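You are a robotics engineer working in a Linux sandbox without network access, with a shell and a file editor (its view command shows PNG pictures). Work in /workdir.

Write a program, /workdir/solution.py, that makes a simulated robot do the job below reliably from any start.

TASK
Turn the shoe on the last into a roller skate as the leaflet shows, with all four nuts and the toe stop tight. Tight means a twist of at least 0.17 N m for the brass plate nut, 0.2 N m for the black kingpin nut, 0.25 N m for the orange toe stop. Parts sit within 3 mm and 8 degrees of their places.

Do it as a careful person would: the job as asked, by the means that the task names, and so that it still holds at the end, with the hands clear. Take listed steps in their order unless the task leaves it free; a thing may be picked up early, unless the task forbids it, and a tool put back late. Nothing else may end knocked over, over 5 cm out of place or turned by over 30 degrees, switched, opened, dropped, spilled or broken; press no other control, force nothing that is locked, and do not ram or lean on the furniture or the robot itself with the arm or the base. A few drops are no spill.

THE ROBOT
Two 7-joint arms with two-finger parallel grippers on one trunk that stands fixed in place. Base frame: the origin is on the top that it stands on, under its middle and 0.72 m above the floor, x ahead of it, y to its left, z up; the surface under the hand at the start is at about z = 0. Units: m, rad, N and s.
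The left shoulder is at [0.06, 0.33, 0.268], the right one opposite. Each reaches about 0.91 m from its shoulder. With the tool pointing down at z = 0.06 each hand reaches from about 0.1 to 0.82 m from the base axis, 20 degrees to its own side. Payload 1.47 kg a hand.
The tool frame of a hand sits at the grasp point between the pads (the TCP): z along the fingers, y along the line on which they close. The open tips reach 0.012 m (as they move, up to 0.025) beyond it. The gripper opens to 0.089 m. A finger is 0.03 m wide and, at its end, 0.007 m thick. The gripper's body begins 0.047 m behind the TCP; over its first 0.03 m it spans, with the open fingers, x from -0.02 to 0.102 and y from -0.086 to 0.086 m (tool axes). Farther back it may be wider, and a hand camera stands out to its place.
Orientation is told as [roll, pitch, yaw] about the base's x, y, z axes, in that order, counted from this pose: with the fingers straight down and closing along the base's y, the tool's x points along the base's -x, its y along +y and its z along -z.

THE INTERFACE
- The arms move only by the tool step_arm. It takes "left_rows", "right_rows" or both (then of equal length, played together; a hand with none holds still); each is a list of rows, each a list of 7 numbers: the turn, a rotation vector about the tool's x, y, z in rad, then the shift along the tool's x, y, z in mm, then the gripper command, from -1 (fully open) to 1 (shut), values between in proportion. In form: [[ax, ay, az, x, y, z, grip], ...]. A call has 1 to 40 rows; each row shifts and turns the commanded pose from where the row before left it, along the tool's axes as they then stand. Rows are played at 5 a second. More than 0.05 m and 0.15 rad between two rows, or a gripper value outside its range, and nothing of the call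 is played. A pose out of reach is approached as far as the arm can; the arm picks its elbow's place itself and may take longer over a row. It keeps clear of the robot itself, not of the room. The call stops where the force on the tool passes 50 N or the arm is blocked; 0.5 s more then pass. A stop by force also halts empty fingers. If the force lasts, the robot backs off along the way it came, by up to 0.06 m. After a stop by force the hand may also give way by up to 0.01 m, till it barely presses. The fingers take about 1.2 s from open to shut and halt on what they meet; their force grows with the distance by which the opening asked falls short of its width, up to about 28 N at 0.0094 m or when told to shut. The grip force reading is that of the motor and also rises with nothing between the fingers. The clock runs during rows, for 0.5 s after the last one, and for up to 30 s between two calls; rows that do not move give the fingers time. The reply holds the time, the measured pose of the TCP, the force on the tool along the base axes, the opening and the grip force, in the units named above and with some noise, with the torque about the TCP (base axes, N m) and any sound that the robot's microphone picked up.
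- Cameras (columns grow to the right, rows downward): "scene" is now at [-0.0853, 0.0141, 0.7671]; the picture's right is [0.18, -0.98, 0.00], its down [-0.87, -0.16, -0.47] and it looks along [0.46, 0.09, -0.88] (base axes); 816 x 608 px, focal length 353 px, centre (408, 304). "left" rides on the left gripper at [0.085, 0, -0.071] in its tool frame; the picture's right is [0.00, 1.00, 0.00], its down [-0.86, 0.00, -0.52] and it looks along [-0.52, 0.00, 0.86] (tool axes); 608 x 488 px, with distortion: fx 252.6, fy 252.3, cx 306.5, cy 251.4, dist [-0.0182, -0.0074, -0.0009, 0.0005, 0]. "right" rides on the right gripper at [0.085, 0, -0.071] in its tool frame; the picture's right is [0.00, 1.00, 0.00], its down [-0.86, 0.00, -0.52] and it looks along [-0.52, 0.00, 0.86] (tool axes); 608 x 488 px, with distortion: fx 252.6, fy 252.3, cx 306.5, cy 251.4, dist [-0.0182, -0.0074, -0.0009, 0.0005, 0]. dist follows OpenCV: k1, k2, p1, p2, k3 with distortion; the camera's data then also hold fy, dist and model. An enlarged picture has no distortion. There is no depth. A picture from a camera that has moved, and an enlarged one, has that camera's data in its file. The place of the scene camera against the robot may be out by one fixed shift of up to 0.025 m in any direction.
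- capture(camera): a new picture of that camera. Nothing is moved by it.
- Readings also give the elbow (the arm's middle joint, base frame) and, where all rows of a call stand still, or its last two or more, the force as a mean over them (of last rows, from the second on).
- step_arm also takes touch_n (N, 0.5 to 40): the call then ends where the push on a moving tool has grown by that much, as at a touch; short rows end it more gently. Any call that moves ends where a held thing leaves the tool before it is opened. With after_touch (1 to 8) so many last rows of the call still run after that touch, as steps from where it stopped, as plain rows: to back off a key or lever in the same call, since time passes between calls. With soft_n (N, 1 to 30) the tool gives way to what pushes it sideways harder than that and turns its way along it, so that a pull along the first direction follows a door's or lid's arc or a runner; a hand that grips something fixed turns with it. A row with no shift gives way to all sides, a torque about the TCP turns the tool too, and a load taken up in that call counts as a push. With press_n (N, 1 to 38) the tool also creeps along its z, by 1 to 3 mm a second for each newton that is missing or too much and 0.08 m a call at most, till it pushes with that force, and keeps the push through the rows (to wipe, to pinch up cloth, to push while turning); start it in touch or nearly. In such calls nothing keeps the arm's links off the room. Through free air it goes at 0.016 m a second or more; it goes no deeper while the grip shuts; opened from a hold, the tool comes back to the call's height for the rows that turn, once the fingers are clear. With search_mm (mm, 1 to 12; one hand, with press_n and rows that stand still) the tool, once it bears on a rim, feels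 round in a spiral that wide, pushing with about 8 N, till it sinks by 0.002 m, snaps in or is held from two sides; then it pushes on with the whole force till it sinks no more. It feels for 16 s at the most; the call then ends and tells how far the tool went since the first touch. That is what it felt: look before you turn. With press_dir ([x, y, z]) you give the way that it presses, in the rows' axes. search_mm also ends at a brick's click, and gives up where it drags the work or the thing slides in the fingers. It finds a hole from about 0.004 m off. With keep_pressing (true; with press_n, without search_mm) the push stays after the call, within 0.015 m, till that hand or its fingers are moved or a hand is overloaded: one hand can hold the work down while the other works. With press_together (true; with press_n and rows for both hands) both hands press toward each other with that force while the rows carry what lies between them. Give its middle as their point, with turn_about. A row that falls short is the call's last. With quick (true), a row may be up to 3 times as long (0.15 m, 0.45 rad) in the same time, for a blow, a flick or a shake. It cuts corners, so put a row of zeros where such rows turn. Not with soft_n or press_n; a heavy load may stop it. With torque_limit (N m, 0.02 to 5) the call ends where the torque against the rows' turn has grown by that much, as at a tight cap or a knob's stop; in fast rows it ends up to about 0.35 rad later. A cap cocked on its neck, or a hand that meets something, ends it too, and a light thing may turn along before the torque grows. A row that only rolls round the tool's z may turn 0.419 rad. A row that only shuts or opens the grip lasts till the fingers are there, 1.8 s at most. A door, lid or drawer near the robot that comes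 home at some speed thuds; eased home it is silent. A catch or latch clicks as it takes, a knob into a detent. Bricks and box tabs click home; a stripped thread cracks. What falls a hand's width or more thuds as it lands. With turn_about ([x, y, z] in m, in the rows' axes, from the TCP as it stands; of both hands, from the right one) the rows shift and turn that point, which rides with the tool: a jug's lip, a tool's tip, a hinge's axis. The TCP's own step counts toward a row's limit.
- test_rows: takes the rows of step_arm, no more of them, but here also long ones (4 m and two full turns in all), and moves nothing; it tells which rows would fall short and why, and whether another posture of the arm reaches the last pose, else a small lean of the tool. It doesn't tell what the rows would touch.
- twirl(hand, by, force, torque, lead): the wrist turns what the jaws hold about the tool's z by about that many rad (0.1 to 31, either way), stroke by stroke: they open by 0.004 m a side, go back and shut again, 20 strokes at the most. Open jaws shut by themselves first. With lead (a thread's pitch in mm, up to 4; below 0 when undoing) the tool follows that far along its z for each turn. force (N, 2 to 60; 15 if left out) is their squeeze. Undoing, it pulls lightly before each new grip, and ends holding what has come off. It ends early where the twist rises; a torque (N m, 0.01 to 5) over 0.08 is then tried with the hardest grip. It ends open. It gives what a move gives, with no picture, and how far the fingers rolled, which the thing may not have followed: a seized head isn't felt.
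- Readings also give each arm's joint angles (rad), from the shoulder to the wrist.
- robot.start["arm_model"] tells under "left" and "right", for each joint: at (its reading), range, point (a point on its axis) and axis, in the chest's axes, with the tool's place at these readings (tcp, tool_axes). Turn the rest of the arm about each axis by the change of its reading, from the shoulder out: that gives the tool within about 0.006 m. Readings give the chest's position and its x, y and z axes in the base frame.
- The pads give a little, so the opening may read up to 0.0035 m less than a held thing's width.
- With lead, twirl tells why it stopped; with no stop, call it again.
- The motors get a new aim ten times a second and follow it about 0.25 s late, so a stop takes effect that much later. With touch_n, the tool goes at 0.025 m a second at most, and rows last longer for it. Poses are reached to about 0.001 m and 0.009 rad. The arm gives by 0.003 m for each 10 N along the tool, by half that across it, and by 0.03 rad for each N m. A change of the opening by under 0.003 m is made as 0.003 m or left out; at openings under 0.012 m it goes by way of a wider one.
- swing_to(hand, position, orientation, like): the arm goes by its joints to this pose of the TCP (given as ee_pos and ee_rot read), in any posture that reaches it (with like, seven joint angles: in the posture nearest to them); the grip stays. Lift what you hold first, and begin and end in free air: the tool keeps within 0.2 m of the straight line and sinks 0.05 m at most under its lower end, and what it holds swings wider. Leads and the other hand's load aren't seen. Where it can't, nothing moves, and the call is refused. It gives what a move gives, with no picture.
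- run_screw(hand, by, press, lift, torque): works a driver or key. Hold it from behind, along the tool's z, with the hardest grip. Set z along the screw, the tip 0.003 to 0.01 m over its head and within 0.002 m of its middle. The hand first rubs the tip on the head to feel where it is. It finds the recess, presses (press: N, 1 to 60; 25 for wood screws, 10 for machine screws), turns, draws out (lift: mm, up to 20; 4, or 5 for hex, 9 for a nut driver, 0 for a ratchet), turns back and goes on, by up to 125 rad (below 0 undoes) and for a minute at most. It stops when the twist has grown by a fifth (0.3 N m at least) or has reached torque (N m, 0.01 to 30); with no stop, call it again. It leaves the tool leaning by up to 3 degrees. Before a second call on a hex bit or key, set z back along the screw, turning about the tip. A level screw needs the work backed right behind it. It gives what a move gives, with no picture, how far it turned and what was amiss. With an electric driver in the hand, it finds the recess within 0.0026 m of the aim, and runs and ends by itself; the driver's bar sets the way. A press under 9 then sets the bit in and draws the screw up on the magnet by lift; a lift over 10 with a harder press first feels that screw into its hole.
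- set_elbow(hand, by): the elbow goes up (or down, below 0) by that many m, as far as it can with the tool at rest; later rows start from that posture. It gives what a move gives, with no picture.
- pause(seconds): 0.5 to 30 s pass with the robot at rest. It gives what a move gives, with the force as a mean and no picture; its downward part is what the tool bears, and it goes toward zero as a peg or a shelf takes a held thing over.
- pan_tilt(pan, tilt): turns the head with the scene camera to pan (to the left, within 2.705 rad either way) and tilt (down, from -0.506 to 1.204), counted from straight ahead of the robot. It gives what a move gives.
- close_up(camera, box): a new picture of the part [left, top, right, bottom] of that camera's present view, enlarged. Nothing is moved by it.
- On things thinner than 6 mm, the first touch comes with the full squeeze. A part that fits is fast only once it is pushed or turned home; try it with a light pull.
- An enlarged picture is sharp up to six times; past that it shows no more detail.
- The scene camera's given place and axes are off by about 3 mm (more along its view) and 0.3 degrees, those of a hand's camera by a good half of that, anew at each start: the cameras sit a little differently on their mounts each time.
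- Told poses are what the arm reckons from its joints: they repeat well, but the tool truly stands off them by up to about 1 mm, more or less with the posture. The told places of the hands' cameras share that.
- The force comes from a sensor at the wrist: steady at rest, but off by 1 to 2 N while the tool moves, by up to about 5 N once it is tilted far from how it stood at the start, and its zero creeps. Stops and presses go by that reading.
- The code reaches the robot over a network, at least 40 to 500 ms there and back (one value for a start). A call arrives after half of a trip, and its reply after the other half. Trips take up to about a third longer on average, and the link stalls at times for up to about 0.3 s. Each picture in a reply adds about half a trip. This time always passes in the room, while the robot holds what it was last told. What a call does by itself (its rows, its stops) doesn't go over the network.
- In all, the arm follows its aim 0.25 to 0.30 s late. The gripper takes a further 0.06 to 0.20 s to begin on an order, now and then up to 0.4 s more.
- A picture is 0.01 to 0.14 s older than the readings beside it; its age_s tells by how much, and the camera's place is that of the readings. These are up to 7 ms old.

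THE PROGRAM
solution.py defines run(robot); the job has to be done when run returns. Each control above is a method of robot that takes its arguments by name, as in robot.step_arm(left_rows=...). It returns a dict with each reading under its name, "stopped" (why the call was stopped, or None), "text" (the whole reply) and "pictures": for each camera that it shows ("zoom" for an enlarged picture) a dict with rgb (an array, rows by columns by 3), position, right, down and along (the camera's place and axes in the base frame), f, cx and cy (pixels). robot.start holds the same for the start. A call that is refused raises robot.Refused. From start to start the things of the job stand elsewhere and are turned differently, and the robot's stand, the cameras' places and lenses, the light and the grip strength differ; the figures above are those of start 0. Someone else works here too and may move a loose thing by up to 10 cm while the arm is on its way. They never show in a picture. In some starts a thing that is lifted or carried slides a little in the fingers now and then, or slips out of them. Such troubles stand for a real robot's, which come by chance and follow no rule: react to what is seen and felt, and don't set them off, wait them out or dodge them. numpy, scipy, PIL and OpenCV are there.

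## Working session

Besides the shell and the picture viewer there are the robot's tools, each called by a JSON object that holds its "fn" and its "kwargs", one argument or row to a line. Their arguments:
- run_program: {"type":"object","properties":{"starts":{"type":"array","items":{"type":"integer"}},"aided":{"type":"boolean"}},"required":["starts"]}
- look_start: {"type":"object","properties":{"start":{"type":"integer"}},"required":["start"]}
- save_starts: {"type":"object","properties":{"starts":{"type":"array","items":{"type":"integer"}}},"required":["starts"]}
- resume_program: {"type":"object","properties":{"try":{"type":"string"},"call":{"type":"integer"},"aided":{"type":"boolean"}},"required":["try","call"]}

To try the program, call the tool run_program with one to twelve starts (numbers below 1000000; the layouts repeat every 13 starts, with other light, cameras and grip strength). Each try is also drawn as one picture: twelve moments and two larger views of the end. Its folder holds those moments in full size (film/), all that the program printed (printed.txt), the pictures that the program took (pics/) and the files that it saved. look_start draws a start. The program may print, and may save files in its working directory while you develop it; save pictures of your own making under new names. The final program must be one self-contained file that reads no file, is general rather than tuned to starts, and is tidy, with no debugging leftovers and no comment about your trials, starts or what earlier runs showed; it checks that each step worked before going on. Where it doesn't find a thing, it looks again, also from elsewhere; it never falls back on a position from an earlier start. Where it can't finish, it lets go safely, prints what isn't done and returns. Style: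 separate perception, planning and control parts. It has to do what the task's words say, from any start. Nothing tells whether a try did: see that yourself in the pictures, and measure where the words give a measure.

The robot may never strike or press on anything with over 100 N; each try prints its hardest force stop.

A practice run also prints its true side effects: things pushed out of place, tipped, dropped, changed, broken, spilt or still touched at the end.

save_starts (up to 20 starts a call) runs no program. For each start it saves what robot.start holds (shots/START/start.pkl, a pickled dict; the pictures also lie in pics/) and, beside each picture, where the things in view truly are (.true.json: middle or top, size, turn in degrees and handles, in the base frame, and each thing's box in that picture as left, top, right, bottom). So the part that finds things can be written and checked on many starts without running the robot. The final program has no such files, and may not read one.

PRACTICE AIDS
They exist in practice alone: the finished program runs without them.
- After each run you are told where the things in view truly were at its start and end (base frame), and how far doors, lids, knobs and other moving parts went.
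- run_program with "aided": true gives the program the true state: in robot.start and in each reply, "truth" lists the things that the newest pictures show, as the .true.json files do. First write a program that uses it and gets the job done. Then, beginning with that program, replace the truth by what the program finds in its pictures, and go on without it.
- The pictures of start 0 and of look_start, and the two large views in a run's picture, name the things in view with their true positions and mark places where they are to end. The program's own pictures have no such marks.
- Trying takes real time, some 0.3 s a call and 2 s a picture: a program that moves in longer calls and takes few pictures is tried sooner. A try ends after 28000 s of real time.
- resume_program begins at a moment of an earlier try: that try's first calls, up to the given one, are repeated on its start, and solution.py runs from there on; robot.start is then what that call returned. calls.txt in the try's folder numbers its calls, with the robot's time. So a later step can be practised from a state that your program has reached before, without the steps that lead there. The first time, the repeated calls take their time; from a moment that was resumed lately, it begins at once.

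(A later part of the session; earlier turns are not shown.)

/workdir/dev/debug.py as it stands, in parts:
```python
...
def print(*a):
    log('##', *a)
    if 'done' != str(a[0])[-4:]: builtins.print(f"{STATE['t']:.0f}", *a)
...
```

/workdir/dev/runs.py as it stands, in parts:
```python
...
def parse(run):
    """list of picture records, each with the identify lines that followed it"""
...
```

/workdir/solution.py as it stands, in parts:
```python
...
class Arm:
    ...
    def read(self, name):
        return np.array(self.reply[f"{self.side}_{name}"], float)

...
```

{"fn": "run_program", "kwargs": {
  "starts": [128,129,130,131,132,133,134,135,137,138,139,140]
}}

```text
start 128: the program ran to its end; ended at 1320 s after 710 calls; force stops 0; side effects: none; picture: runs/030_start128/film.png
truly, at the start (base frame, m): blue skate plate middle [0.412, 0.003, 0.049], turned 90.0 degrees; red truck cushion middle [0.196, 0.307, 0.017], turned 35.0 degrees; skate truck middle [0.217, -0.189, 0.035], turned -88.0 degrees; white truck cushion middle [0.275, 0.438, 0.011], turned 0.0 degrees; cushion retainer middle [0.287, 0.319, 0.021], turned 90.0 degrees; red truck cushion middle [0.456, 0.272, 0.017], turned 19.0 degrees; skate truck middle [0.284, -0.284, 0.035], turned -75.0 degrees; white truck cushion middle [0.341, 0.192, 0.017], turned 145.0 degrees; cushion retainer middle [0.287, 0.381, 0.021], turned 90.0 degrees; green toe spacer middle [0.452, -0.367, 0.016], turned 43.0 degrees; brass plate nut middle [0.205, 0.246, 0.017], turned -174.0 degrees; black kingpin nut middle [0.353, 0.238, 0.017], turned 141.0 degrees; brass plate nut middle [0.195, 0.204, 0.017], turned 168.0 degrees; black kingpin nut middle [0.284, 0.188, 0.017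], turned -131.0 degrees; orange toe stop middle [0.381, -0.419, 0.027], turned -99.0 degrees; skate shoe middle [0.267, 0.0, 0.09], turned 90.0 degrees
truly, at the end (base frame, m): blue skate plate middle [0.267, 0.007, 0.179], turned 90.0 degrees; red truck cushion middle [0.266, -0.074, 0.168], turned -12.0 degrees; skate truck middle [0.267, 0.061, 0.186], turned 89.0 degrees; white truck cushion middle [0.267, 0.042, 0.185], turned -113.0 degrees; cushion retainer middle [0.266, 0.042, 0.194], turned 178.0 degrees; red truck cushion middle [0.267, 0.042, 0.168], turned 36.0 degrees; skate truck middle [0.266, -0.093, 0.186], turned -90.0 degrees; white truck cushion middle [0.266, -0.073, 0.185], turned 126.0 degrees; cushion retainer middle [0.266, -0.074, 0.194], turned 179.0 degrees; green toe spacer middle [0.267, 0.114, 0.161], turned 73.0 degrees; brass plate nut middle [0.266, 0.005, 0.162], turned 160.0 degrees; black kingpin nut middle [0.267, 0.042, 0.203], turned 116.0 degrees; brass plate nut middle [0.266, -0.037, 0.162], turned 172.0 degrees; black kingpin nut middle [0.266, -0.074, 0.203], turned -138.0 degrees; orange toe stop middle [0.267, 0.114, 0.182], turned -111.0 degrees
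plate: done
brass nut at the heel: done
brass nut at the toe: done
red cushion at the heel: done
red cushion at the toe: done
truck at the heel: done
truck at the toe: done
white cushion at the heel: done
white cushion at the toe: done
retainer at the heel: done
retainer at the toe: done
black nut at the heel: done
black nut at the toe: done
green spacer: done
toe stop: done

start 129: the program ran to its end; ended at 1382 s after 651 calls; force stops 0; side effects: none; picture: runs/030_start129/film.png
truly, at the start (base frame, m): blue skate plate middle [0.412, 0.053, 0.049], turned 90.0 degrees; red truck cushion middle [0.36, 0.029, 0.017], turned -32.0 degrees; skate truck middle [0.222, -0.208, 0.035], turned -125.0 degrees; white truck cushion middle [0.464, 0.433, 0.017], turned -76.0 degrees; cushion retainer middle [0.287, 0.369, 0.021], turned 90.0 degrees; red truck cushion middle [0.253, 0.248, 0.017], turned 138.0 degrees; skate truck middle [0.415, -0.395, 0.025], turned 90.0 degrees; white truck cushion middle [0.197, 0.323, 0.017], turned -169.0 degrees; cushion retainer middle [0.287, 0.431, 0.021], turned 90.0 degrees; green toe spacer middle [0.465, -0.089, 0.016], turned 48.0 degrees; brass plate nut middle [0.22, 0.443, 0.017], turned -48.0 degrees; black kingpin nut middle [0.35, 0.414, 0.017], turned -87.0 degrees; brass plate nut middle [0.371, 0.315, 0.017], turned -81.0 degrees; black kingpin nut middle [0.199, 0.236, 0.017], turned -132.0 degrees; orange toe stop middle [0.461, -0.261, 0.027], turned -93.0 degrees; skate shoe middle [0.267, 0.05, 0.09], turned 90.0 degrees
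truly, at the end (base frame, m): blue skate plate middle [0.267, 0.058, 0.179], turned 90.0 degrees; red truck cushion middle [0.266, -0.024, 0.168], turned -107.0 degrees; skate truck middle [0.267, 0.112, 0.186], turned 90.0 degrees; white truck cushion middle [0.266, 0.093, 0.185], turned -77.0 degrees; cushion retainer middle [0.266, 0.093, 0.194], turned 180.0 degrees; red truck cushion middle [0.266, 0.093, 0.168], turned 151.0 degrees; skate truck middle [0.267, -0.042, 0.186], turned -90.0 degrees; white truck cushion middle [0.266, -0.023, 0.185], turned 128.0 degrees; cushion retainer middle [0.266, -0.023, 0.194], turned 179.0 degrees; green toe spacer middle [0.266, 0.165, 0.161], turned 18.0 degrees; brass plate nut middle [0.266, 0.055, 0.162], turned -28.0 degrees; black kingpin nut middle [0.267, 0.093, 0.203], turned -95.0 degrees; brass plate nut middle [0.266, 0.013, 0.162], turned -92.0 degrees; black kingpin nut middle [0.267, -0.023, 0.203], turned -95.0 degrees; orange toe stop middle [0.267, 0.165, 0.182], turned -105.0 degrees
plate: done
brass nut at the heel: done
brass nut at the toe: done
red cushion at the heel: done
red cushion at the toe: done
truck at the heel: done
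truck at the toe: done
white cushion at the heel: done
white cushion at the toe: done
retainer at the heel: done
retainer at the toe: done
black nut at the heel: done
black nut at the toe: done
green spacer: done
toe stop: done

start 130: the program ran to its end; ended at 2068 s after 1141 calls; force stops 0; side effects: none; picture: runs/030_start130/film.png
truly, at the start (base frame, m): blue skate plate middle [0.412, 0.053, 0.049], turned 90.0 degrees; red truck cushion middle [0.221, 0.477, 0.012], turned -29.0 degrees; skate truck middle [0.369, -0.18, 0.035], turned 179.0 degrees; white truck cushion middle [0.347, 0.223, 0.017], turned -102.0 degrees; cushion retainer middle [0.287, 0.369, 0.021], turned 90.0 degrees; red truck cushion middle [0.346, 0.457, 0.017], turned 14.0 degrees; skate truck middle [0.438, -0.351, 0.033], turned -87.0 degrees; white truck cushion middle [0.36, 0.132, 0.017], turned -119.0 degrees; cushion retainer middle [0.287, 0.431, 0.021], turned 90.0 degrees; green toe spacer middle [0.454, -0.178, 0.016], turned 37.0 degrees; brass plate nut middle [0.221, 0.366, 0.017], turned -152.0 degrees; black kingpin nut middle [0.285, 0.313, 0.017], turned -151.0 degrees; brass plate nut middle [0.175, 0.22, 0.017], turned -104.0 degrees; black kingpin nut middle [0.28, 0.228, 0.017], turned -38.0 degrees; orange toe stop middle [0.24, -0.265, 0.027], turned 165.0 degrees; skate shoe middle [0.267, 0.05, 0.09], turned 90.0 degrees
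truly, at the end (base frame, m): blue skate plate middle [0.269, 0.057, 0.179], turned 90.0 degrees; red truck cushion middle [0.269, 0.092, 0.168], turned -38.0 degrees; skate truck middle [0.269, -0.043, 0.186], turned -90.0 degrees; white truck cushion middle [0.269, -0.024, 0.185], turned 150.0 degrees; cushion retainer middle [0.269, -0.024, 0.194], turned 74.0 degrees; red truck cushion middle [0.27, -0.024, 0.168], turned -17.0 degrees; skate truck middle [0.269, 0.111, 0.186], turned 90.0 degrees; white truck cushion middle [0.269, 0.091, 0.185], turned -28.0 degrees; cushion retainer middle [0.269, 0.092, 0.194], turned 180.0 degrees; green toe spacer middle [0.268, 0.164, 0.161], turned 21.0 degrees; brass plate nut middle [0.268, 0.054, 0.162], turned -163.0 degrees; black kingpin nut middle [0.269, 0.092, 0.203], turned -161.0 degrees; brass plate nut middle [0.268, 0.012, 0.162], turned -115.0 degrees; black kingpin nut middle [0.269, -0.024, 0.203], turned -45.0 degrees; orange toe stop middle [0.268, 0.164, 0.182], turned 154.0 degrees
plate: done
brass nut at the heel: done
brass nut at the toe: done
red cushion at the heel: done
red cushion at the toe: done
truck at the heel: done
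truck at the toe: done
white cushion at the heel: done
white cushion at the toe: done
retainer at the heel: the retainer does not come to rest where it should
retainer at the heel: done
retainer at the toe: the retainer is no longer where it was seen
retainer at the toe: the retainer is no longer where it was seen
retainer at the toe: done
black nut at the heel: the jaws did not get the black nut
black nut at the heel: done
black nut at the toe: done
green spacer: done
toe stop: done

start 131: the program ran to its end; ended at 1367 s after 710 calls; force stops 0; side effects: none; picture: runs/030_start131/film.png
truly, at the start (base frame, m): blue skate plate middle [0.412, 0.053, 0.049], turned 90.0 degrees; red truck cushion middle [0.332, 0.435, 0.017], turned -45.0 degrees; skate truck middle [0.201, -0.201, 0.035], turned 10.0 degrees; white truck cushion middle [0.474, 0.014, 0.012], turned -125.0 degrees; cushion retainer middle [0.287, 0.369, 0.021], turned 90.0 degrees; red truck cushion middle [0.477, 0.36, 0.011], turned 82.0 degrees; skate truck middle [0.269, -0.357, 0.038], turned -65.0 degrees; white truck cushion middle [0.181, 0.292, 0.017], turned 139.0 degrees; cushion retainer middle [0.287, 0.431, 0.021], turned 90.0 degrees; green toe spacer middle [0.455, -0.201, 0.016], turned 135.0 degrees; brass plate nut middle [0.36, 0.18, 0.017], turned -64.0 degrees; black kingpin nut middle [0.474, 0.238, 0.013], turned 90.0 degrees; brass plate nut middle [0.364, 0.297, 0.017], turned -96.0 degrees; black kingpin nut middle [0.18, 0.238, 0.017], turned -19.0 degrees; orange toe stop middle [0.388, -0.34, 0.027], turned -66.0 degrees; skate shoe middle [0.267, 0.05, 0.09], turned 90.0 degrees
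truly, at the end (base frame, m): blue skate plate middle [0.269, 0.057, 0.179], turned 89.0 degrees; red truck cushion middle [0.268, -0.024, 0.168], turned -124.0 degrees; skate truck middle [0.268, -0.043, 0.186], turned -92.0 degrees; white truck cushion middle [0.268, -0.024, 0.185], turned 134.0 degrees; cushion retainer middle [0.268, -0.024, 0.194], turned -2.0 degrees; red truck cushion middle [0.27, 0.092, 0.168], turned 156.0 degrees; skate truck middle [0.269, 0.111, 0.186], turned 88.0 degrees; white truck cushion middle [0.269, 0.092, 0.185], turned -102.0 degrees; cushion retainer middle [0.269, 0.092, 0.194], turned -3.0 degrees; green toe spacer middle [0.27, 0.163, 0.161], turned 122.0 degrees; brass plate nut middle [0.268, 0.013, 0.162], turned -75.0 degrees; black kingpin nut middle [0.269, 0.092, 0.203], turned 81.0 degrees; brass plate nut middle [0.268, 0.055, 0.162], turned -110.0 degrees; black kingpin nut middle [0.268, -0.024, 0.203], turned -27.0 degrees; orange toe stop middle [0.27, 0.164, 0.182], turned -92.0 degrees
plate: done
brass nut at the heel: done
brass nut at the toe: the jaws did not get the brass nut
brass nut at the toe: the brass nut is no longer where it was seen
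brass nut at the toe: done
red cushion at the heel: done
red cushion at the toe: done
truck at the heel: done
truck at the toe: done
white cushion at the heel: done
white cushion at the toe: done
retainer at the heel: done
retainer at the toe: done
black nut at the heel: done
black nut at the toe: done
green spacer: done
toe stop: done

start 132: the program ran to its end; ended at 1540 s after 730 calls; force stops 0; side effects: none; picture: runs/030_start132/film.png
truly, at the start (base frame, m): blue skate plate middle [0.412, 0.053, 0.049], turned 90.0 degrees; red truck cushion middle [0.203, 0.292, 0.017], turned 139.0 degrees; skate truck middle [0.272, -0.181, 0.038], turned 90.0 degrees; white truck cushion middle [0.459, 0.281, 0.017], turned 137.0 degrees; cushion retainer middle [0.287, 0.369, 0.021], turned 90.0 degrees; red truck cushion middle [0.24, 0.396, 0.017], turned 64.0 degrees; skate truck middle [0.298, -0.359, 0.034], turned 91.0 degrees; white truck cushion middle [0.332, 0.369, 0.017], turned 19.0 degrees; cushion retainer middle [0.287, 0.431, 0.021], turned 90.0 degrees; green toe spacer middle [0.184, -0.127, 0.016], turned 84.0 degrees; brass plate nut middle [0.364, 0.484, 0.01], turned 179.0 degrees; black kingpin nut middle [0.385, 0.23, 0.017], turned 37.0 degrees; brass plate nut middle [0.431, 0.406, 0.017], turned -152.0 degrees; black kingpin nut middle [0.442, 0.349, 0.017], turned -121.0 degrees; orange toe stop middle [0.42, -0.362, 0.027], turned -30.0 degrees; skate shoe middle [0.267, 0.05, 0.09], turned 90.0 degrees
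truly, at the end (base frame, m): blue skate plate middle [0.265, 0.056, 0.179], turned 90.0 degrees; red truck cushion middle [0.265, 0.091, 0.168], turned 80.0 degrees; skate truck middle [0.265, -0.043, 0.186], turned -90.0 degrees; white truck cushion middle [0.265, 0.092, 0.185], turned 165.0 degrees; cushion retainer middle [0.265, -0.024, 0.194], turned 179.0 degrees; red truck cushion middle [0.265, -0.025, 0.168], turned 20.0 degrees; skate truck middle [0.266, 0.11, 0.186], turned 89.0 degrees; white truck cushion middle [0.265, -0.025, 0.185], turned -57.0 degrees; cushion retainer middle [0.264, 0.092, 0.194], turned -1.0 degrees; green toe spacer middle [0.264, 0.163, 0.161], turned 69.0 degrees; brass plate nut middle [0.265, 0.013, 0.162], turned 115.0 degrees; black kingpin nut middle [0.265, -0.025, 0.203], turned 37.0 degrees; brass plate nut middle [0.265, 0.055, 0.162], turned 167.0 degrees; black kingpin nut middle [0.265, 0.091, 0.203], turned -129.0 degrees; orange toe stop middle [0.265, 0.163, 0.182], turned -111.0 degrees
plate: done
brass nut at the heel: the jaws did not get the brass nut
brass nut at the heel: done
brass nut at the toe: done
red cushion at the heel: done
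red cushion at the toe: done
truck at the heel: done
truck at the toe: done
white cushion at the heel: done
white cushion at the toe: done
retainer at the heel: done
retainer at the toe: done
black nut at the heel: done
black nut at the toe: done
green spacer: done
toe stop: done

start 133: the program ran to its end; ended at 1387 s after 677 calls; force stops 0; side effects: none; picture: runs/030_start133/film.png
truly, at the start (base frame, m): blue skate plate middle [0.412, 0.053, 0.049], turned 90.0 degrees; red truck cushion middle [0.231, 0.384, 0.017], turned 168.0 degrees; skate truck middle [0.314, -0.264, 0.035], turned 11.0 degrees; white truck cushion middle [0.415, 0.449, 0.017], turned -154.0 degrees; cushion retainer middle [0.287, 0.369, 0.021], turned 90.0 degrees; red truck cushion middle [0.464, 0.175, 0.017], turned -41.0 degrees; skate truck middle [0.222, -0.313, 0.035], turned 174.0 degrees; white truck cushion middle [0.434, 0.226, 0.017], turned -105.0 degrees; cushion retainer middle [0.287, 0.431, 0.021], turned 90.0 degrees; green toe spacer middle [0.211, -0.216, 0.016], turned -35.0 degrees; brass plate nut middle [0.36, 0.347, 0.017], turned 76.0 degrees; black kingpin nut middle [0.176, 0.311, 0.017], turned -5.0 degrees; brass plate nut middle [0.463, -0.033, 0.017], turned -171.0 degrees; black kingpin nut middle [0.402, 0.372, 0.017], turned -161.0 degrees; orange toe stop middle [0.296, -0.156, 0.027], turned 86.0 degrees; skate shoe middle [0.267, 0.05, 0.09], turned 90.0 degrees
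truly, at the end (base frame, m): blue skate plate middle [0.265, 0.056, 0.179], turned 90.0 degrees; red truck cushion middle [0.265, -0.025, 0.168], turned 91.0 degrees; skate truck middle [0.265, 0.109, 0.186], turned 89.0 degrees; white truck cushion middle [0.265, -0.026, 0.185], turned 99.0 degrees; cushion retainer middle [0.265, 0.091, 0.194], turned 179.0 degrees; red truck cushion middle [0.265, 0.091, 0.168], turned -40.0 degrees; skate truck middle [0.265, -0.044, 0.186], turned -90.0 degrees; white truck cushion middle [0.265, 0.091, 0.185], turned -13.0 degrees; cushion retainer middle [0.265, -0.026, 0.194], turned -173.0 degrees; green toe spacer middle [0.265, 0.163, 0.161], turned -36.0 degrees; brass plate nut middle [0.266, 0.012, 0.162], turned 52.0 degrees; black kingpin nut middle [0.265, -0.025, 0.203], turned 78.0 degrees; brass plate nut middle [0.266, 0.054, 0.162], turned 179.0 degrees; black kingpin nut middle [0.265, 0.091, 0.203], turned -170.0 degrees; orange toe stop middle [0.265, 0.163, 0.182], turned 89.0 degrees
plate: done
brass nut at the heel: done
brass nut at the toe: done
red cushion at the heel: done
red cushion at the toe: done
truck at the heel: done
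truck at the toe: done
white cushion at the heel: done
white cushion at the toe: done
retainer at the heel: done
retainer at the toe: done
black nut at the heel: done
black nut at the toe: done
green spacer: done
toe stop: done

start 134: the program ran to its end; ended at 1364 s after 635 calls; force stops 0; side effects: none; picture: runs/030_start134/film.png
truly, at the start (base frame, m): blue skate plate middle [0.412, 0.053, 0.049], turned 90.0 degrees; red truck cushion middle [0.364, 0.195, 0.017], turned -160.0 degrees; skate truck middle [0.205, -0.18, 0.035], turned 139.0 degrees; white truck cushion middle [0.331, 0.3, 0.017], turned -46.0 degrees; cushion retainer middle [0.287, 0.369, 0.021], turned 90.0 degrees; red truck cushion middle [0.463, 0.16, 0.017], turned -174.0 degrees; skate truck middle [0.335, -0.381, 0.031], turned 117.0 degrees; white truck cushion middle [0.213, 0.251, 0.017], turned 51.0 degrees; cushion retainer middle [0.287, 0.431, 0.021], turned 90.0 degrees; green toe spacer middle [0.303, -0.241, 0.016], turned 133.0 degrees; brass plate nut middle [0.183, 0.322, 0.017], turned 24.0 degrees; black kingpin nut middle [0.373, 0.401, 0.017], turned 7.0 degrees; brass plate nut middle [0.228, 0.307, 0.017], turned 118.0 degrees; black kingpin nut middle [0.396, 0.468, 0.017], turned -110.0 degrees; orange toe stop middle [0.442, -0.287, 0.027], turned 62.0 degrees; skate shoe middle [0.267, 0.05, 0.09], turned 90.0 degrees
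truly, at the end (base frame, m): blue skate plate middle [0.265, 0.056, 0.179], turned 90.0 degrees; red truck cushion middle [0.265, 0.091, 0.168], turned -145.0 degrees; skate truck middle [0.266, 0.11, 0.186], turned 89.0 degrees; white truck cushion middle [0.264, -0.026, 0.185], turned -49.0 degrees; cushion retainer middle [0.264, -0.025, 0.194], turned -165.0 degrees; red truck cushion middle [0.264, -0.025, 0.168], turned -129.0 degrees; skate truck middle [0.265, -0.044, 0.186], turned -91.0 degrees; white truck cushion middle [0.265, 0.091, 0.185], turned 17.0 degrees; cushion retainer middle [0.265, 0.091, 0.194], turned -12.0 degrees; green toe spacer middle [0.266, 0.163, 0.161], turned 133.0 degrees; brass plate nut middle [0.266, 0.012, 0.162], turned 28.0 degrees; black kingpin nut middle [0.265, -0.025, 0.203], turned 0.0 degrees; brass plate nut middle [0.265, 0.054, 0.162], turned 101.0 degrees; black kingpin nut middle [0.265, 0.091, 0.203], turned -121.0 degrees; orange toe stop middle [0.266, 0.163, 0.182], turned 49.0 degrees
plate: done
brass nut at the heel: done
brass nut at the toe: done
red cushion at the heel: done
red cushion at the toe: done
truck at the heel: done
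truck at the toe: done
white cushion at the heel: done
white cushion at the toe: done
retainer at the heel: done
retainer at the toe: done
black nut at the heel: done
black nut at the toe: done
green spacer: done
toe stop: done

start 135: the program ran to its end; ended at 1582 s after 883 calls; force stops 0; side effects: none; picture: runs/030_start135/film.png
truly, at the start (base frame, m): blue skate plate middle [0.412, 0.053, 0.049], turned 90.0 degrees; red truck cushion middle [0.484, 0.393, 0.011], turned 85.0 degrees; skate truck middle [0.258, -0.171, 0.035], turned -45.0 degrees; white truck cushion middle [0.175, 0.102, 0.017], turned -7.0 degrees; cushion retainer middle [0.287, 0.369, 0.021], turned 90.0 degrees; red truck cushion middle [0.235, 0.478, 0.012], turned -112.0 degrees; skate truck middle [0.355, -0.399, 0.025], turned 92.0 degrees; white truck cushion middle [0.371, 0.258, 0.017], turned -6.0 degrees; cushion retainer middle [0.287, 0.431, 0.021], turned 90.0 degrees; green toe spacer middle [0.378, -0.154, 0.016], turned 128.0 degrees; brass plate nut middle [0.477, 0.074, 0.011], turned -100.0 degrees; black kingpin nut middle [0.264, 0.319, 0.017], turned 77.0 degrees; brass plate nut middle [0.426, 0.456, 0.017], turned 7.0 degrees; black kingpin nut middle [0.431, 0.228, 0.017], turned 18.0 degrees; orange toe stop middle [0.215, -0.321, 0.027], turned 149.0 degrees; skate shoe middle [0.267, 0.05, 0.09], turned 90.0 degrees
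truly, at the end (base frame, m): blue skate plate middle [0.266, 0.058, 0.179], turned 90.0 degrees; red truck cushion middle [0.266, -0.022, 0.168], turned -111.0 degrees; skate truck middle [0.266, 0.111, 0.186], turned 90.0 degrees; white truck cushion middle [0.266, 0.093, 0.185], turned 83.0 degrees; cushion retainer middle [0.265, -0.023, 0.194], turned -19.0 degrees; red truck cushion middle [0.267, 0.094, 0.168], turned -106.0 degrees; skate truck middle [0.266, -0.042, 0.186], turned -91.0 degrees; white truck cushion middle [0.265, -0.023, 0.185], turned -9.0 degrees; cushion retainer middle [0.266, 0.093, 0.194], turned -20.0 degrees; green toe spacer middle [0.266, 0.165, 0.161], turned 127.0 degrees; brass plate nut middle [0.266, 0.013, 0.162], turned -156.0 degrees; black kingpin nut middle [0.266, 0.093, 0.203], turned 68.0 degrees; brass plate nut middle [0.266, 0.055, 0.162], turned -22.0 degrees; black kingpin nut middle [0.266, -0.023, 0.203], turned 9.0 degrees; orange toe stop middle [0.266, 0.165, 0.182], turned 138.0 degrees
plate: done
brass nut at the heel: the jaws did not get the brass nut
brass nut at the heel: done
brass nut at the toe: the brass nut is no longer where it was seen
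brass nut at the toe: done
red cushion at the heel: the red cushion left the fingers
red cushion at the heel: done
red cushion at the toe: done
truck at the heel: the truck left the fingers
truck at the heel: done
truck at the toe: the truck left the fingers
truck at the toe: the truck left the fingers
truck at the toe: done
truck at the heel: done
white cushion at the heel: done
white cushion at the toe: done
retainer at the heel: done
retainer at the toe: done
black nut at the heel: done
black nut at the toe: done
green spacer: done
toe stop: done

start 137: the program ran to its end; ended at 1174 s after 664 calls; force stops 0; side effects: none; picture: runs/030_start137/film.png
truly, at the start (base frame, m): blue skate plate middle [0.412, 0.053, 0.049], turned 90.0 degrees; red truck cushion middle [0.407, 0.468, 0.017], turned 80.0 degrees; skate truck middle [0.23, -0.335, 0.036], turned -93.0 degrees; white truck cushion middle [0.403, 0.27, 0.017], turned -134.0 degrees; cushion retainer middle [0.287, 0.369, 0.021], turned 90.0 degrees; red truck cushion middle [0.241, 0.434, 0.017], turned 77.0 degrees; skate truck middle [0.4, -0.377, 0.032], turned 112.0 degrees; white truck cushion middle [0.198, 0.277, 0.017], turned 29.0 degrees; cushion retainer middle [0.287, 0.431, 0.021], turned 90.0 degrees; green toe spacer middle [0.308, -0.141, 0.016], turned 101.0 degrees; brass plate nut middle [0.456, 0.18, 0.017], turned 92.0 degrees; black kingpin nut middle [0.458, 0.413, 0.017], turned -122.0 degrees; brass plate nut middle [0.172, 0.195, 0.017], turned -104.0 degrees; black kingpin nut middle [0.315, 0.266, 0.017], turned -126.0 degrees; orange toe stop middle [0.381, -0.236, 0.027], turned 118.0 degrees; skate shoe middle [0.267, 0.05, 0.09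], turned 90.0 degrees
truly, at the end (base frame, m): blue skate plate middle [0.264, 0.058, 0.179], turned 90.0 degrees; red truck cushion middle [0.264, -0.023, 0.168], turned 65.0 degrees; skate truck middle [0.264, -0.041, 0.186], turned -90.0 degrees; white truck cushion middle [0.264, -0.024, 0.185], turned -123.0 degrees; cushion retainer middle [0.264, -0.023, 0.194], turned 179.0 degrees; red truck cushion middle [0.263, 0.093, 0.168], turned 138.0 degrees; skate truck middle [0.264, 0.113, 0.186], turned 90.0 degrees; white truck cushion middle [0.263, 0.093, 0.185], turned 132.0 degrees; cushion retainer middle [0.264, 0.094, 0.194], turned -1.0 degrees; green toe spacer middle [0.264, 0.164, 0.161], turned 146.0 degrees; brass plate nut middle [0.265, 0.014, 0.162], turned 85.0 degrees; black kingpin nut middle [0.264, -0.023, 0.203], turned -129.0 degrees; brass plate nut middle [0.265, 0.056, 0.162], turned -72.0 degrees; black kingpin nut middle [0.264, 0.093, 0.203], turned -135.0 degrees; orange toe stop middle [0.264, 0.165, 0.182], turned 93.0 degrees
plate: done
brass nut at the heel: done
brass nut at the toe: done
red cushion at the heel: done
red cushion at the toe: done
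truck at the heel: done
truck at the toe: done
white cushion at the heel: done
white cushion at the toe: done
retainer at the heel: done
retainer at the toe: done
black nut at the heel: done
black nut at the toe: done
green spacer: done
toe stop: done

start 138: the program ran to its end; ended at 2013 s after 888 calls; force stops 0; side effects: none; picture: runs/030_start138/film.png
truly, at the start (base frame, m): blue skate plate middle [0.412, 0.053, 0.049], turned 90.0 degrees; red truck cushion middle [0.173, -0.043, 0.017], turned 35.0 degrees; skate truck middle [0.327, -0.143, 0.035], turned -105.0 degrees; white truck cushion middle [0.262, 0.304, 0.017], turned 14.0 degrees; cushion retainer middle [0.287, 0.369, 0.021], turned 90.0 degrees; red truck cushion middle [0.248, 0.397, 0.017], turned 76.0 degrees; skate truck middle [0.379, -0.32, 0.035], turned -27.0 degrees; white truck cushion middle [0.222, 0.468, 0.017], turned -151.0 degrees; cushion retainer middle [0.287, 0.431, 0.021], turned 90.0 degrees; green toe spacer middle [0.279, -0.269, 0.016], turned -135.0 degrees; brass plate nut middle [0.451, 0.386, 0.017], turned -73.0 degrees; black kingpin nut middle [0.177, 0.261, 0.017], turned 26.0 degrees; brass plate nut middle [0.176, 0.154, 0.017], turned 12.0 degrees; black kingpin nut middle [0.478, 0.209, 0.012], turned -90.0 degrees; orange toe stop middle [0.241, -0.436, 0.016], turned 135.0 degrees; skate shoe middle [0.267, 0.05, 0.09], turned 90.0 degrees
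truly, at the end (base frame, m): blue skate plate middle [0.267, 0.058, 0.179], turned 90.0 degrees; red truck cushion middle [0.268, 0.093, 0.168], turned 110.0 degrees; skate truck middle [0.268, -0.042, 0.186], turned -91.0 degrees; white truck cushion middle [0.267, -0.023, 0.185], turned -15.0 degrees; cushion retainer middle [0.268, 0.093, 0.194], turned 178.0 degrees; red truck cushion middle [0.268, -0.024, 0.168], turned -2.0 degrees; skate truck middle [0.267, 0.112, 0.186], turned 89.0 degrees; white truck cushion middle [0.268, 0.092, 0.185], turned -161.0 degrees; cushion retainer middle [0.268, -0.024, 0.194], turned -172.0 degrees; green toe spacer middle [0.267, 0.164, 0.161], turned -151.0 degrees; brass plate nut middle [0.267, 0.013, 0.162], turned -83.0 degrees; black kingpin nut middle [0.267, -0.023, 0.203], turned 1.0 degrees; brass plate nut middle [0.267, 0.055, 0.162], turned 3.0 degrees; black kingpin nut middle [0.267, 0.093, 0.203], turned -62.0 degrees; orange toe stop middle [0.267, 0.165, 0.182], turned 118.0 degrees
plate: done
brass nut at the heel: done
brass nut at the toe: done
red cushion at the heel: done
red cushion at the toe: done
truck at the heel: done
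truck at the toe: the truck left the fingers
truck at the toe: the truck left the fingers
truck at the toe: the truck left the fingers
truck at the toe: done
truck at the heel: done
white cushion at the heel: done
white cushion at the toe: the white cushion left the fingers
white cushion at the toe: done
retainer at the heel: done
retainer at the toe: done
black nut at the heel: done
black nut at the toe: done
green spacer: done
toe stop: done

start 139: the program ran to its end; ended at 1467 s after 706 calls; force stops 0; side effects: none; picture: runs/030_start139/film.png
truly, at the start (base frame, m): blue skate plate middle [0.412, 0.053, 0.049], turned 90.0 degrees; red truck cushion middle [0.337, 0.432, 0.017], turned 79.0 degrees; skate truck middle [0.207, -0.207, 0.035], turned -133.0 degrees; white truck cushion middle [0.461, 0.31, 0.017], turned -166.0 degrees; cushion retainer middle [0.287, 0.369, 0.021], turned 90.0 degrees; red truck cushion middle [0.284, 0.305, 0.017], turned -31.0 degrees; skate truck middle [0.316, -0.332, 0.035], turned 1.0 degrees; white truck cushion middle [0.182, 0.231, 0.017], turned -22.0 degrees; cushion retainer middle [0.287, 0.431, 0.021], turned 90.0 degrees; green toe spacer middle [0.241, -0.321, 0.016], turned -156.0 degrees; brass plate nut middle [0.304, 0.232, 0.017], turned 35.0 degrees; black kingpin nut middle [0.211, 0.421, 0.017], turned 61.0 degrees; brass plate nut middle [0.477, 0.141, 0.011], turned -169.0 degrees; black kingpin nut middle [0.216, 0.302, 0.017], turned -97.0 degrees; orange toe stop middle [0.347, -0.161, 0.027], turned 90.0 degrees; skate shoe middle [0.267, 0.05, 0.09], turned 90.0 degrees
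truly, at the end (base frame, m): blue skate plate middle [0.269, 0.056, 0.179], turned 88.0 degrees; red truck cushion middle [0.27, 0.09, 0.168], turned 32.0 degrees; skate truck middle [0.271, 0.11, 0.186], turned 88.0 degrees; white truck cushion middle [0.266, -0.025, 0.185], turned -166.0 degrees; cushion retainer middle [0.267, -0.025, 0.194], turned -4.0 degrees; red truck cushion middle [0.267, -0.025, 0.168], turned -50.0 degrees; skate truck middle [0.265, -0.044, 0.186], turned -93.0 degrees; white truck cushion middle [0.27, 0.09, 0.185], turned 99.0 degrees; cushion retainer middle [0.27, 0.091, 0.194], turned -4.0 degrees; green toe spacer middle [0.272, 0.163, 0.161], turned 174.0 degrees; brass plate nut middle [0.268, 0.012, 0.162], turned 27.0 degrees; black kingpin nut middle [0.27, 0.091, 0.203], turned 52.0 degrees; brass plate nut middle [0.268, 0.054, 0.162], turned -159.0 degrees; black kingpin nut middle [0.266, -0.025, 0.203], turned -106.0 degrees; orange toe stop middle [0.272, 0.163, 0.182], turned 76.0 degrees
plate: done
brass nut at the heel: done
brass nut at the toe: done
red cushion at the heel: done
red cushion at the toe: done
truck at the heel: done
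truck at the toe: done
white cushion at the heel: done
white cushion at the toe: the white cushion left the fingers
white cushion at the toe: done
retainer at the heel: done
retainer at the toe: done
black nut at the heel: done
black nut at the toe: done
green spacer: done
toe stop: done

start 140: the program ran to its end; ended at 1700 s after 994 calls; force stops 0; side effects: none; picture: runs/030_start140/film.png
truly, at the start (base frame, m): blue skate plate middle [0.412, 0.053, 0.049], turned 90.0 degrees; red truck cushion middle [0.44, 0.305, 0.017], turned 88.0 degrees; skate truck middle [0.193, -0.179, 0.035], turned -9.0 degrees; white truck cushion middle [0.221, 0.358, 0.017], turned 144.0 degrees; cushion retainer middle [0.287, 0.369, 0.021], turned 90.0 degrees; red truck cushion middle [0.39, 0.398, 0.017], turned -78.0 degrees; skate truck middle [0.39, -0.288, 0.035], turned -93.0 degrees; white truck cushion middle [0.201, 0.432, 0.017], turned -60.0 degrees; cushion retainer middle [0.287, 0.431, 0.021], turned 90.0 degrees; green toe spacer middle [0.305, -0.179, 0.016], turned 141.0 degrees; brass plate nut middle [0.463, 0.238, 0.017], turned 2.0 degrees; black kingpin nut middle [0.404, 0.463, 0.017], turned -151.0 degrees; brass plate nut middle [0.462, 0.369, 0.017], turned 178.0 degrees; black kingpin nut middle [0.387, 0.283, 0.017], turned -166.0 degrees; orange toe stop middle [0.372, -0.122, 0.027], turned -170.0 degrees; skate shoe middle [0.267, 0.05, 0.09], turned 90.0 degrees
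truly, at the end (base frame, m): blue skate plate middle [0.268, 0.056, 0.179], turned 90.0 degrees; red truck cushion middle [0.268, -0.025, 0.168], turned 150.0 degrees; skate truck middle [0.268, 0.109, 0.186], turned 89.0 degrees; white truck cushion middle [0.269, 0.091, 0.185], turned 156.0 degrees; cushion retainer middle [0.268, -0.026, 0.194], turned 9.0 degrees; red truck cushion middle [0.268, 0.091, 0.168], turned -93.0 degrees; skate truck middle [0.268, -0.044, 0.186], turned -90.0 degrees; white truck cushion middle [0.269, -0.026, 0.185], turned 16.0 degrees; cushion retainer middle [0.268, 0.092, 0.194], turned -1.0 degrees; green toe spacer middle [0.269, 0.162, 0.161], turned 140.0 degrees; brass plate nut middle [0.268, 0.012, 0.162], turned 37.0 degrees; black kingpin nut middle [0.269, -0.025, 0.203], turned -157.0 degrees; brass plate nut middle [0.268, 0.054, 0.162], turned -170.0 degrees; black kingpin nut middle [0.268, 0.091, 0.203], turned -168.0 degrees; orange toe stop middle [0.268, 0.163, 0.182], turned 179.0 degrees
plate: done
brass nut at the heel: done
brass nut at the toe: the brass nut left the fingers
brass nut at the toe: done
red cushion at the heel: done
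red cushion at the toe: done
truck at the heel: done
truck at the toe: the truck left the fingers
truck at the toe: done
truck at the heel: the right hand met something on its way up
truck at the heel: done
white cushion at the heel: done
white cushion at the toe: done
retainer at the heel: done
retainer at the toe: done
black nut at the heel: done
black nut at the toe: the jaws did not get the black nut
black nut at the toe: the black nut is no longer where it was seen
black nut at the toe: done
green spacer: done
toe stop: done
```

```bash
cd /workdir && cmp solution.py dev/solution_030.py && echo same && python3 -c "import ast;ast.parse(open('solution.py').read());print('parses')" && wc -l solution.py
```

```text
same
parses
2261 solution.py
```

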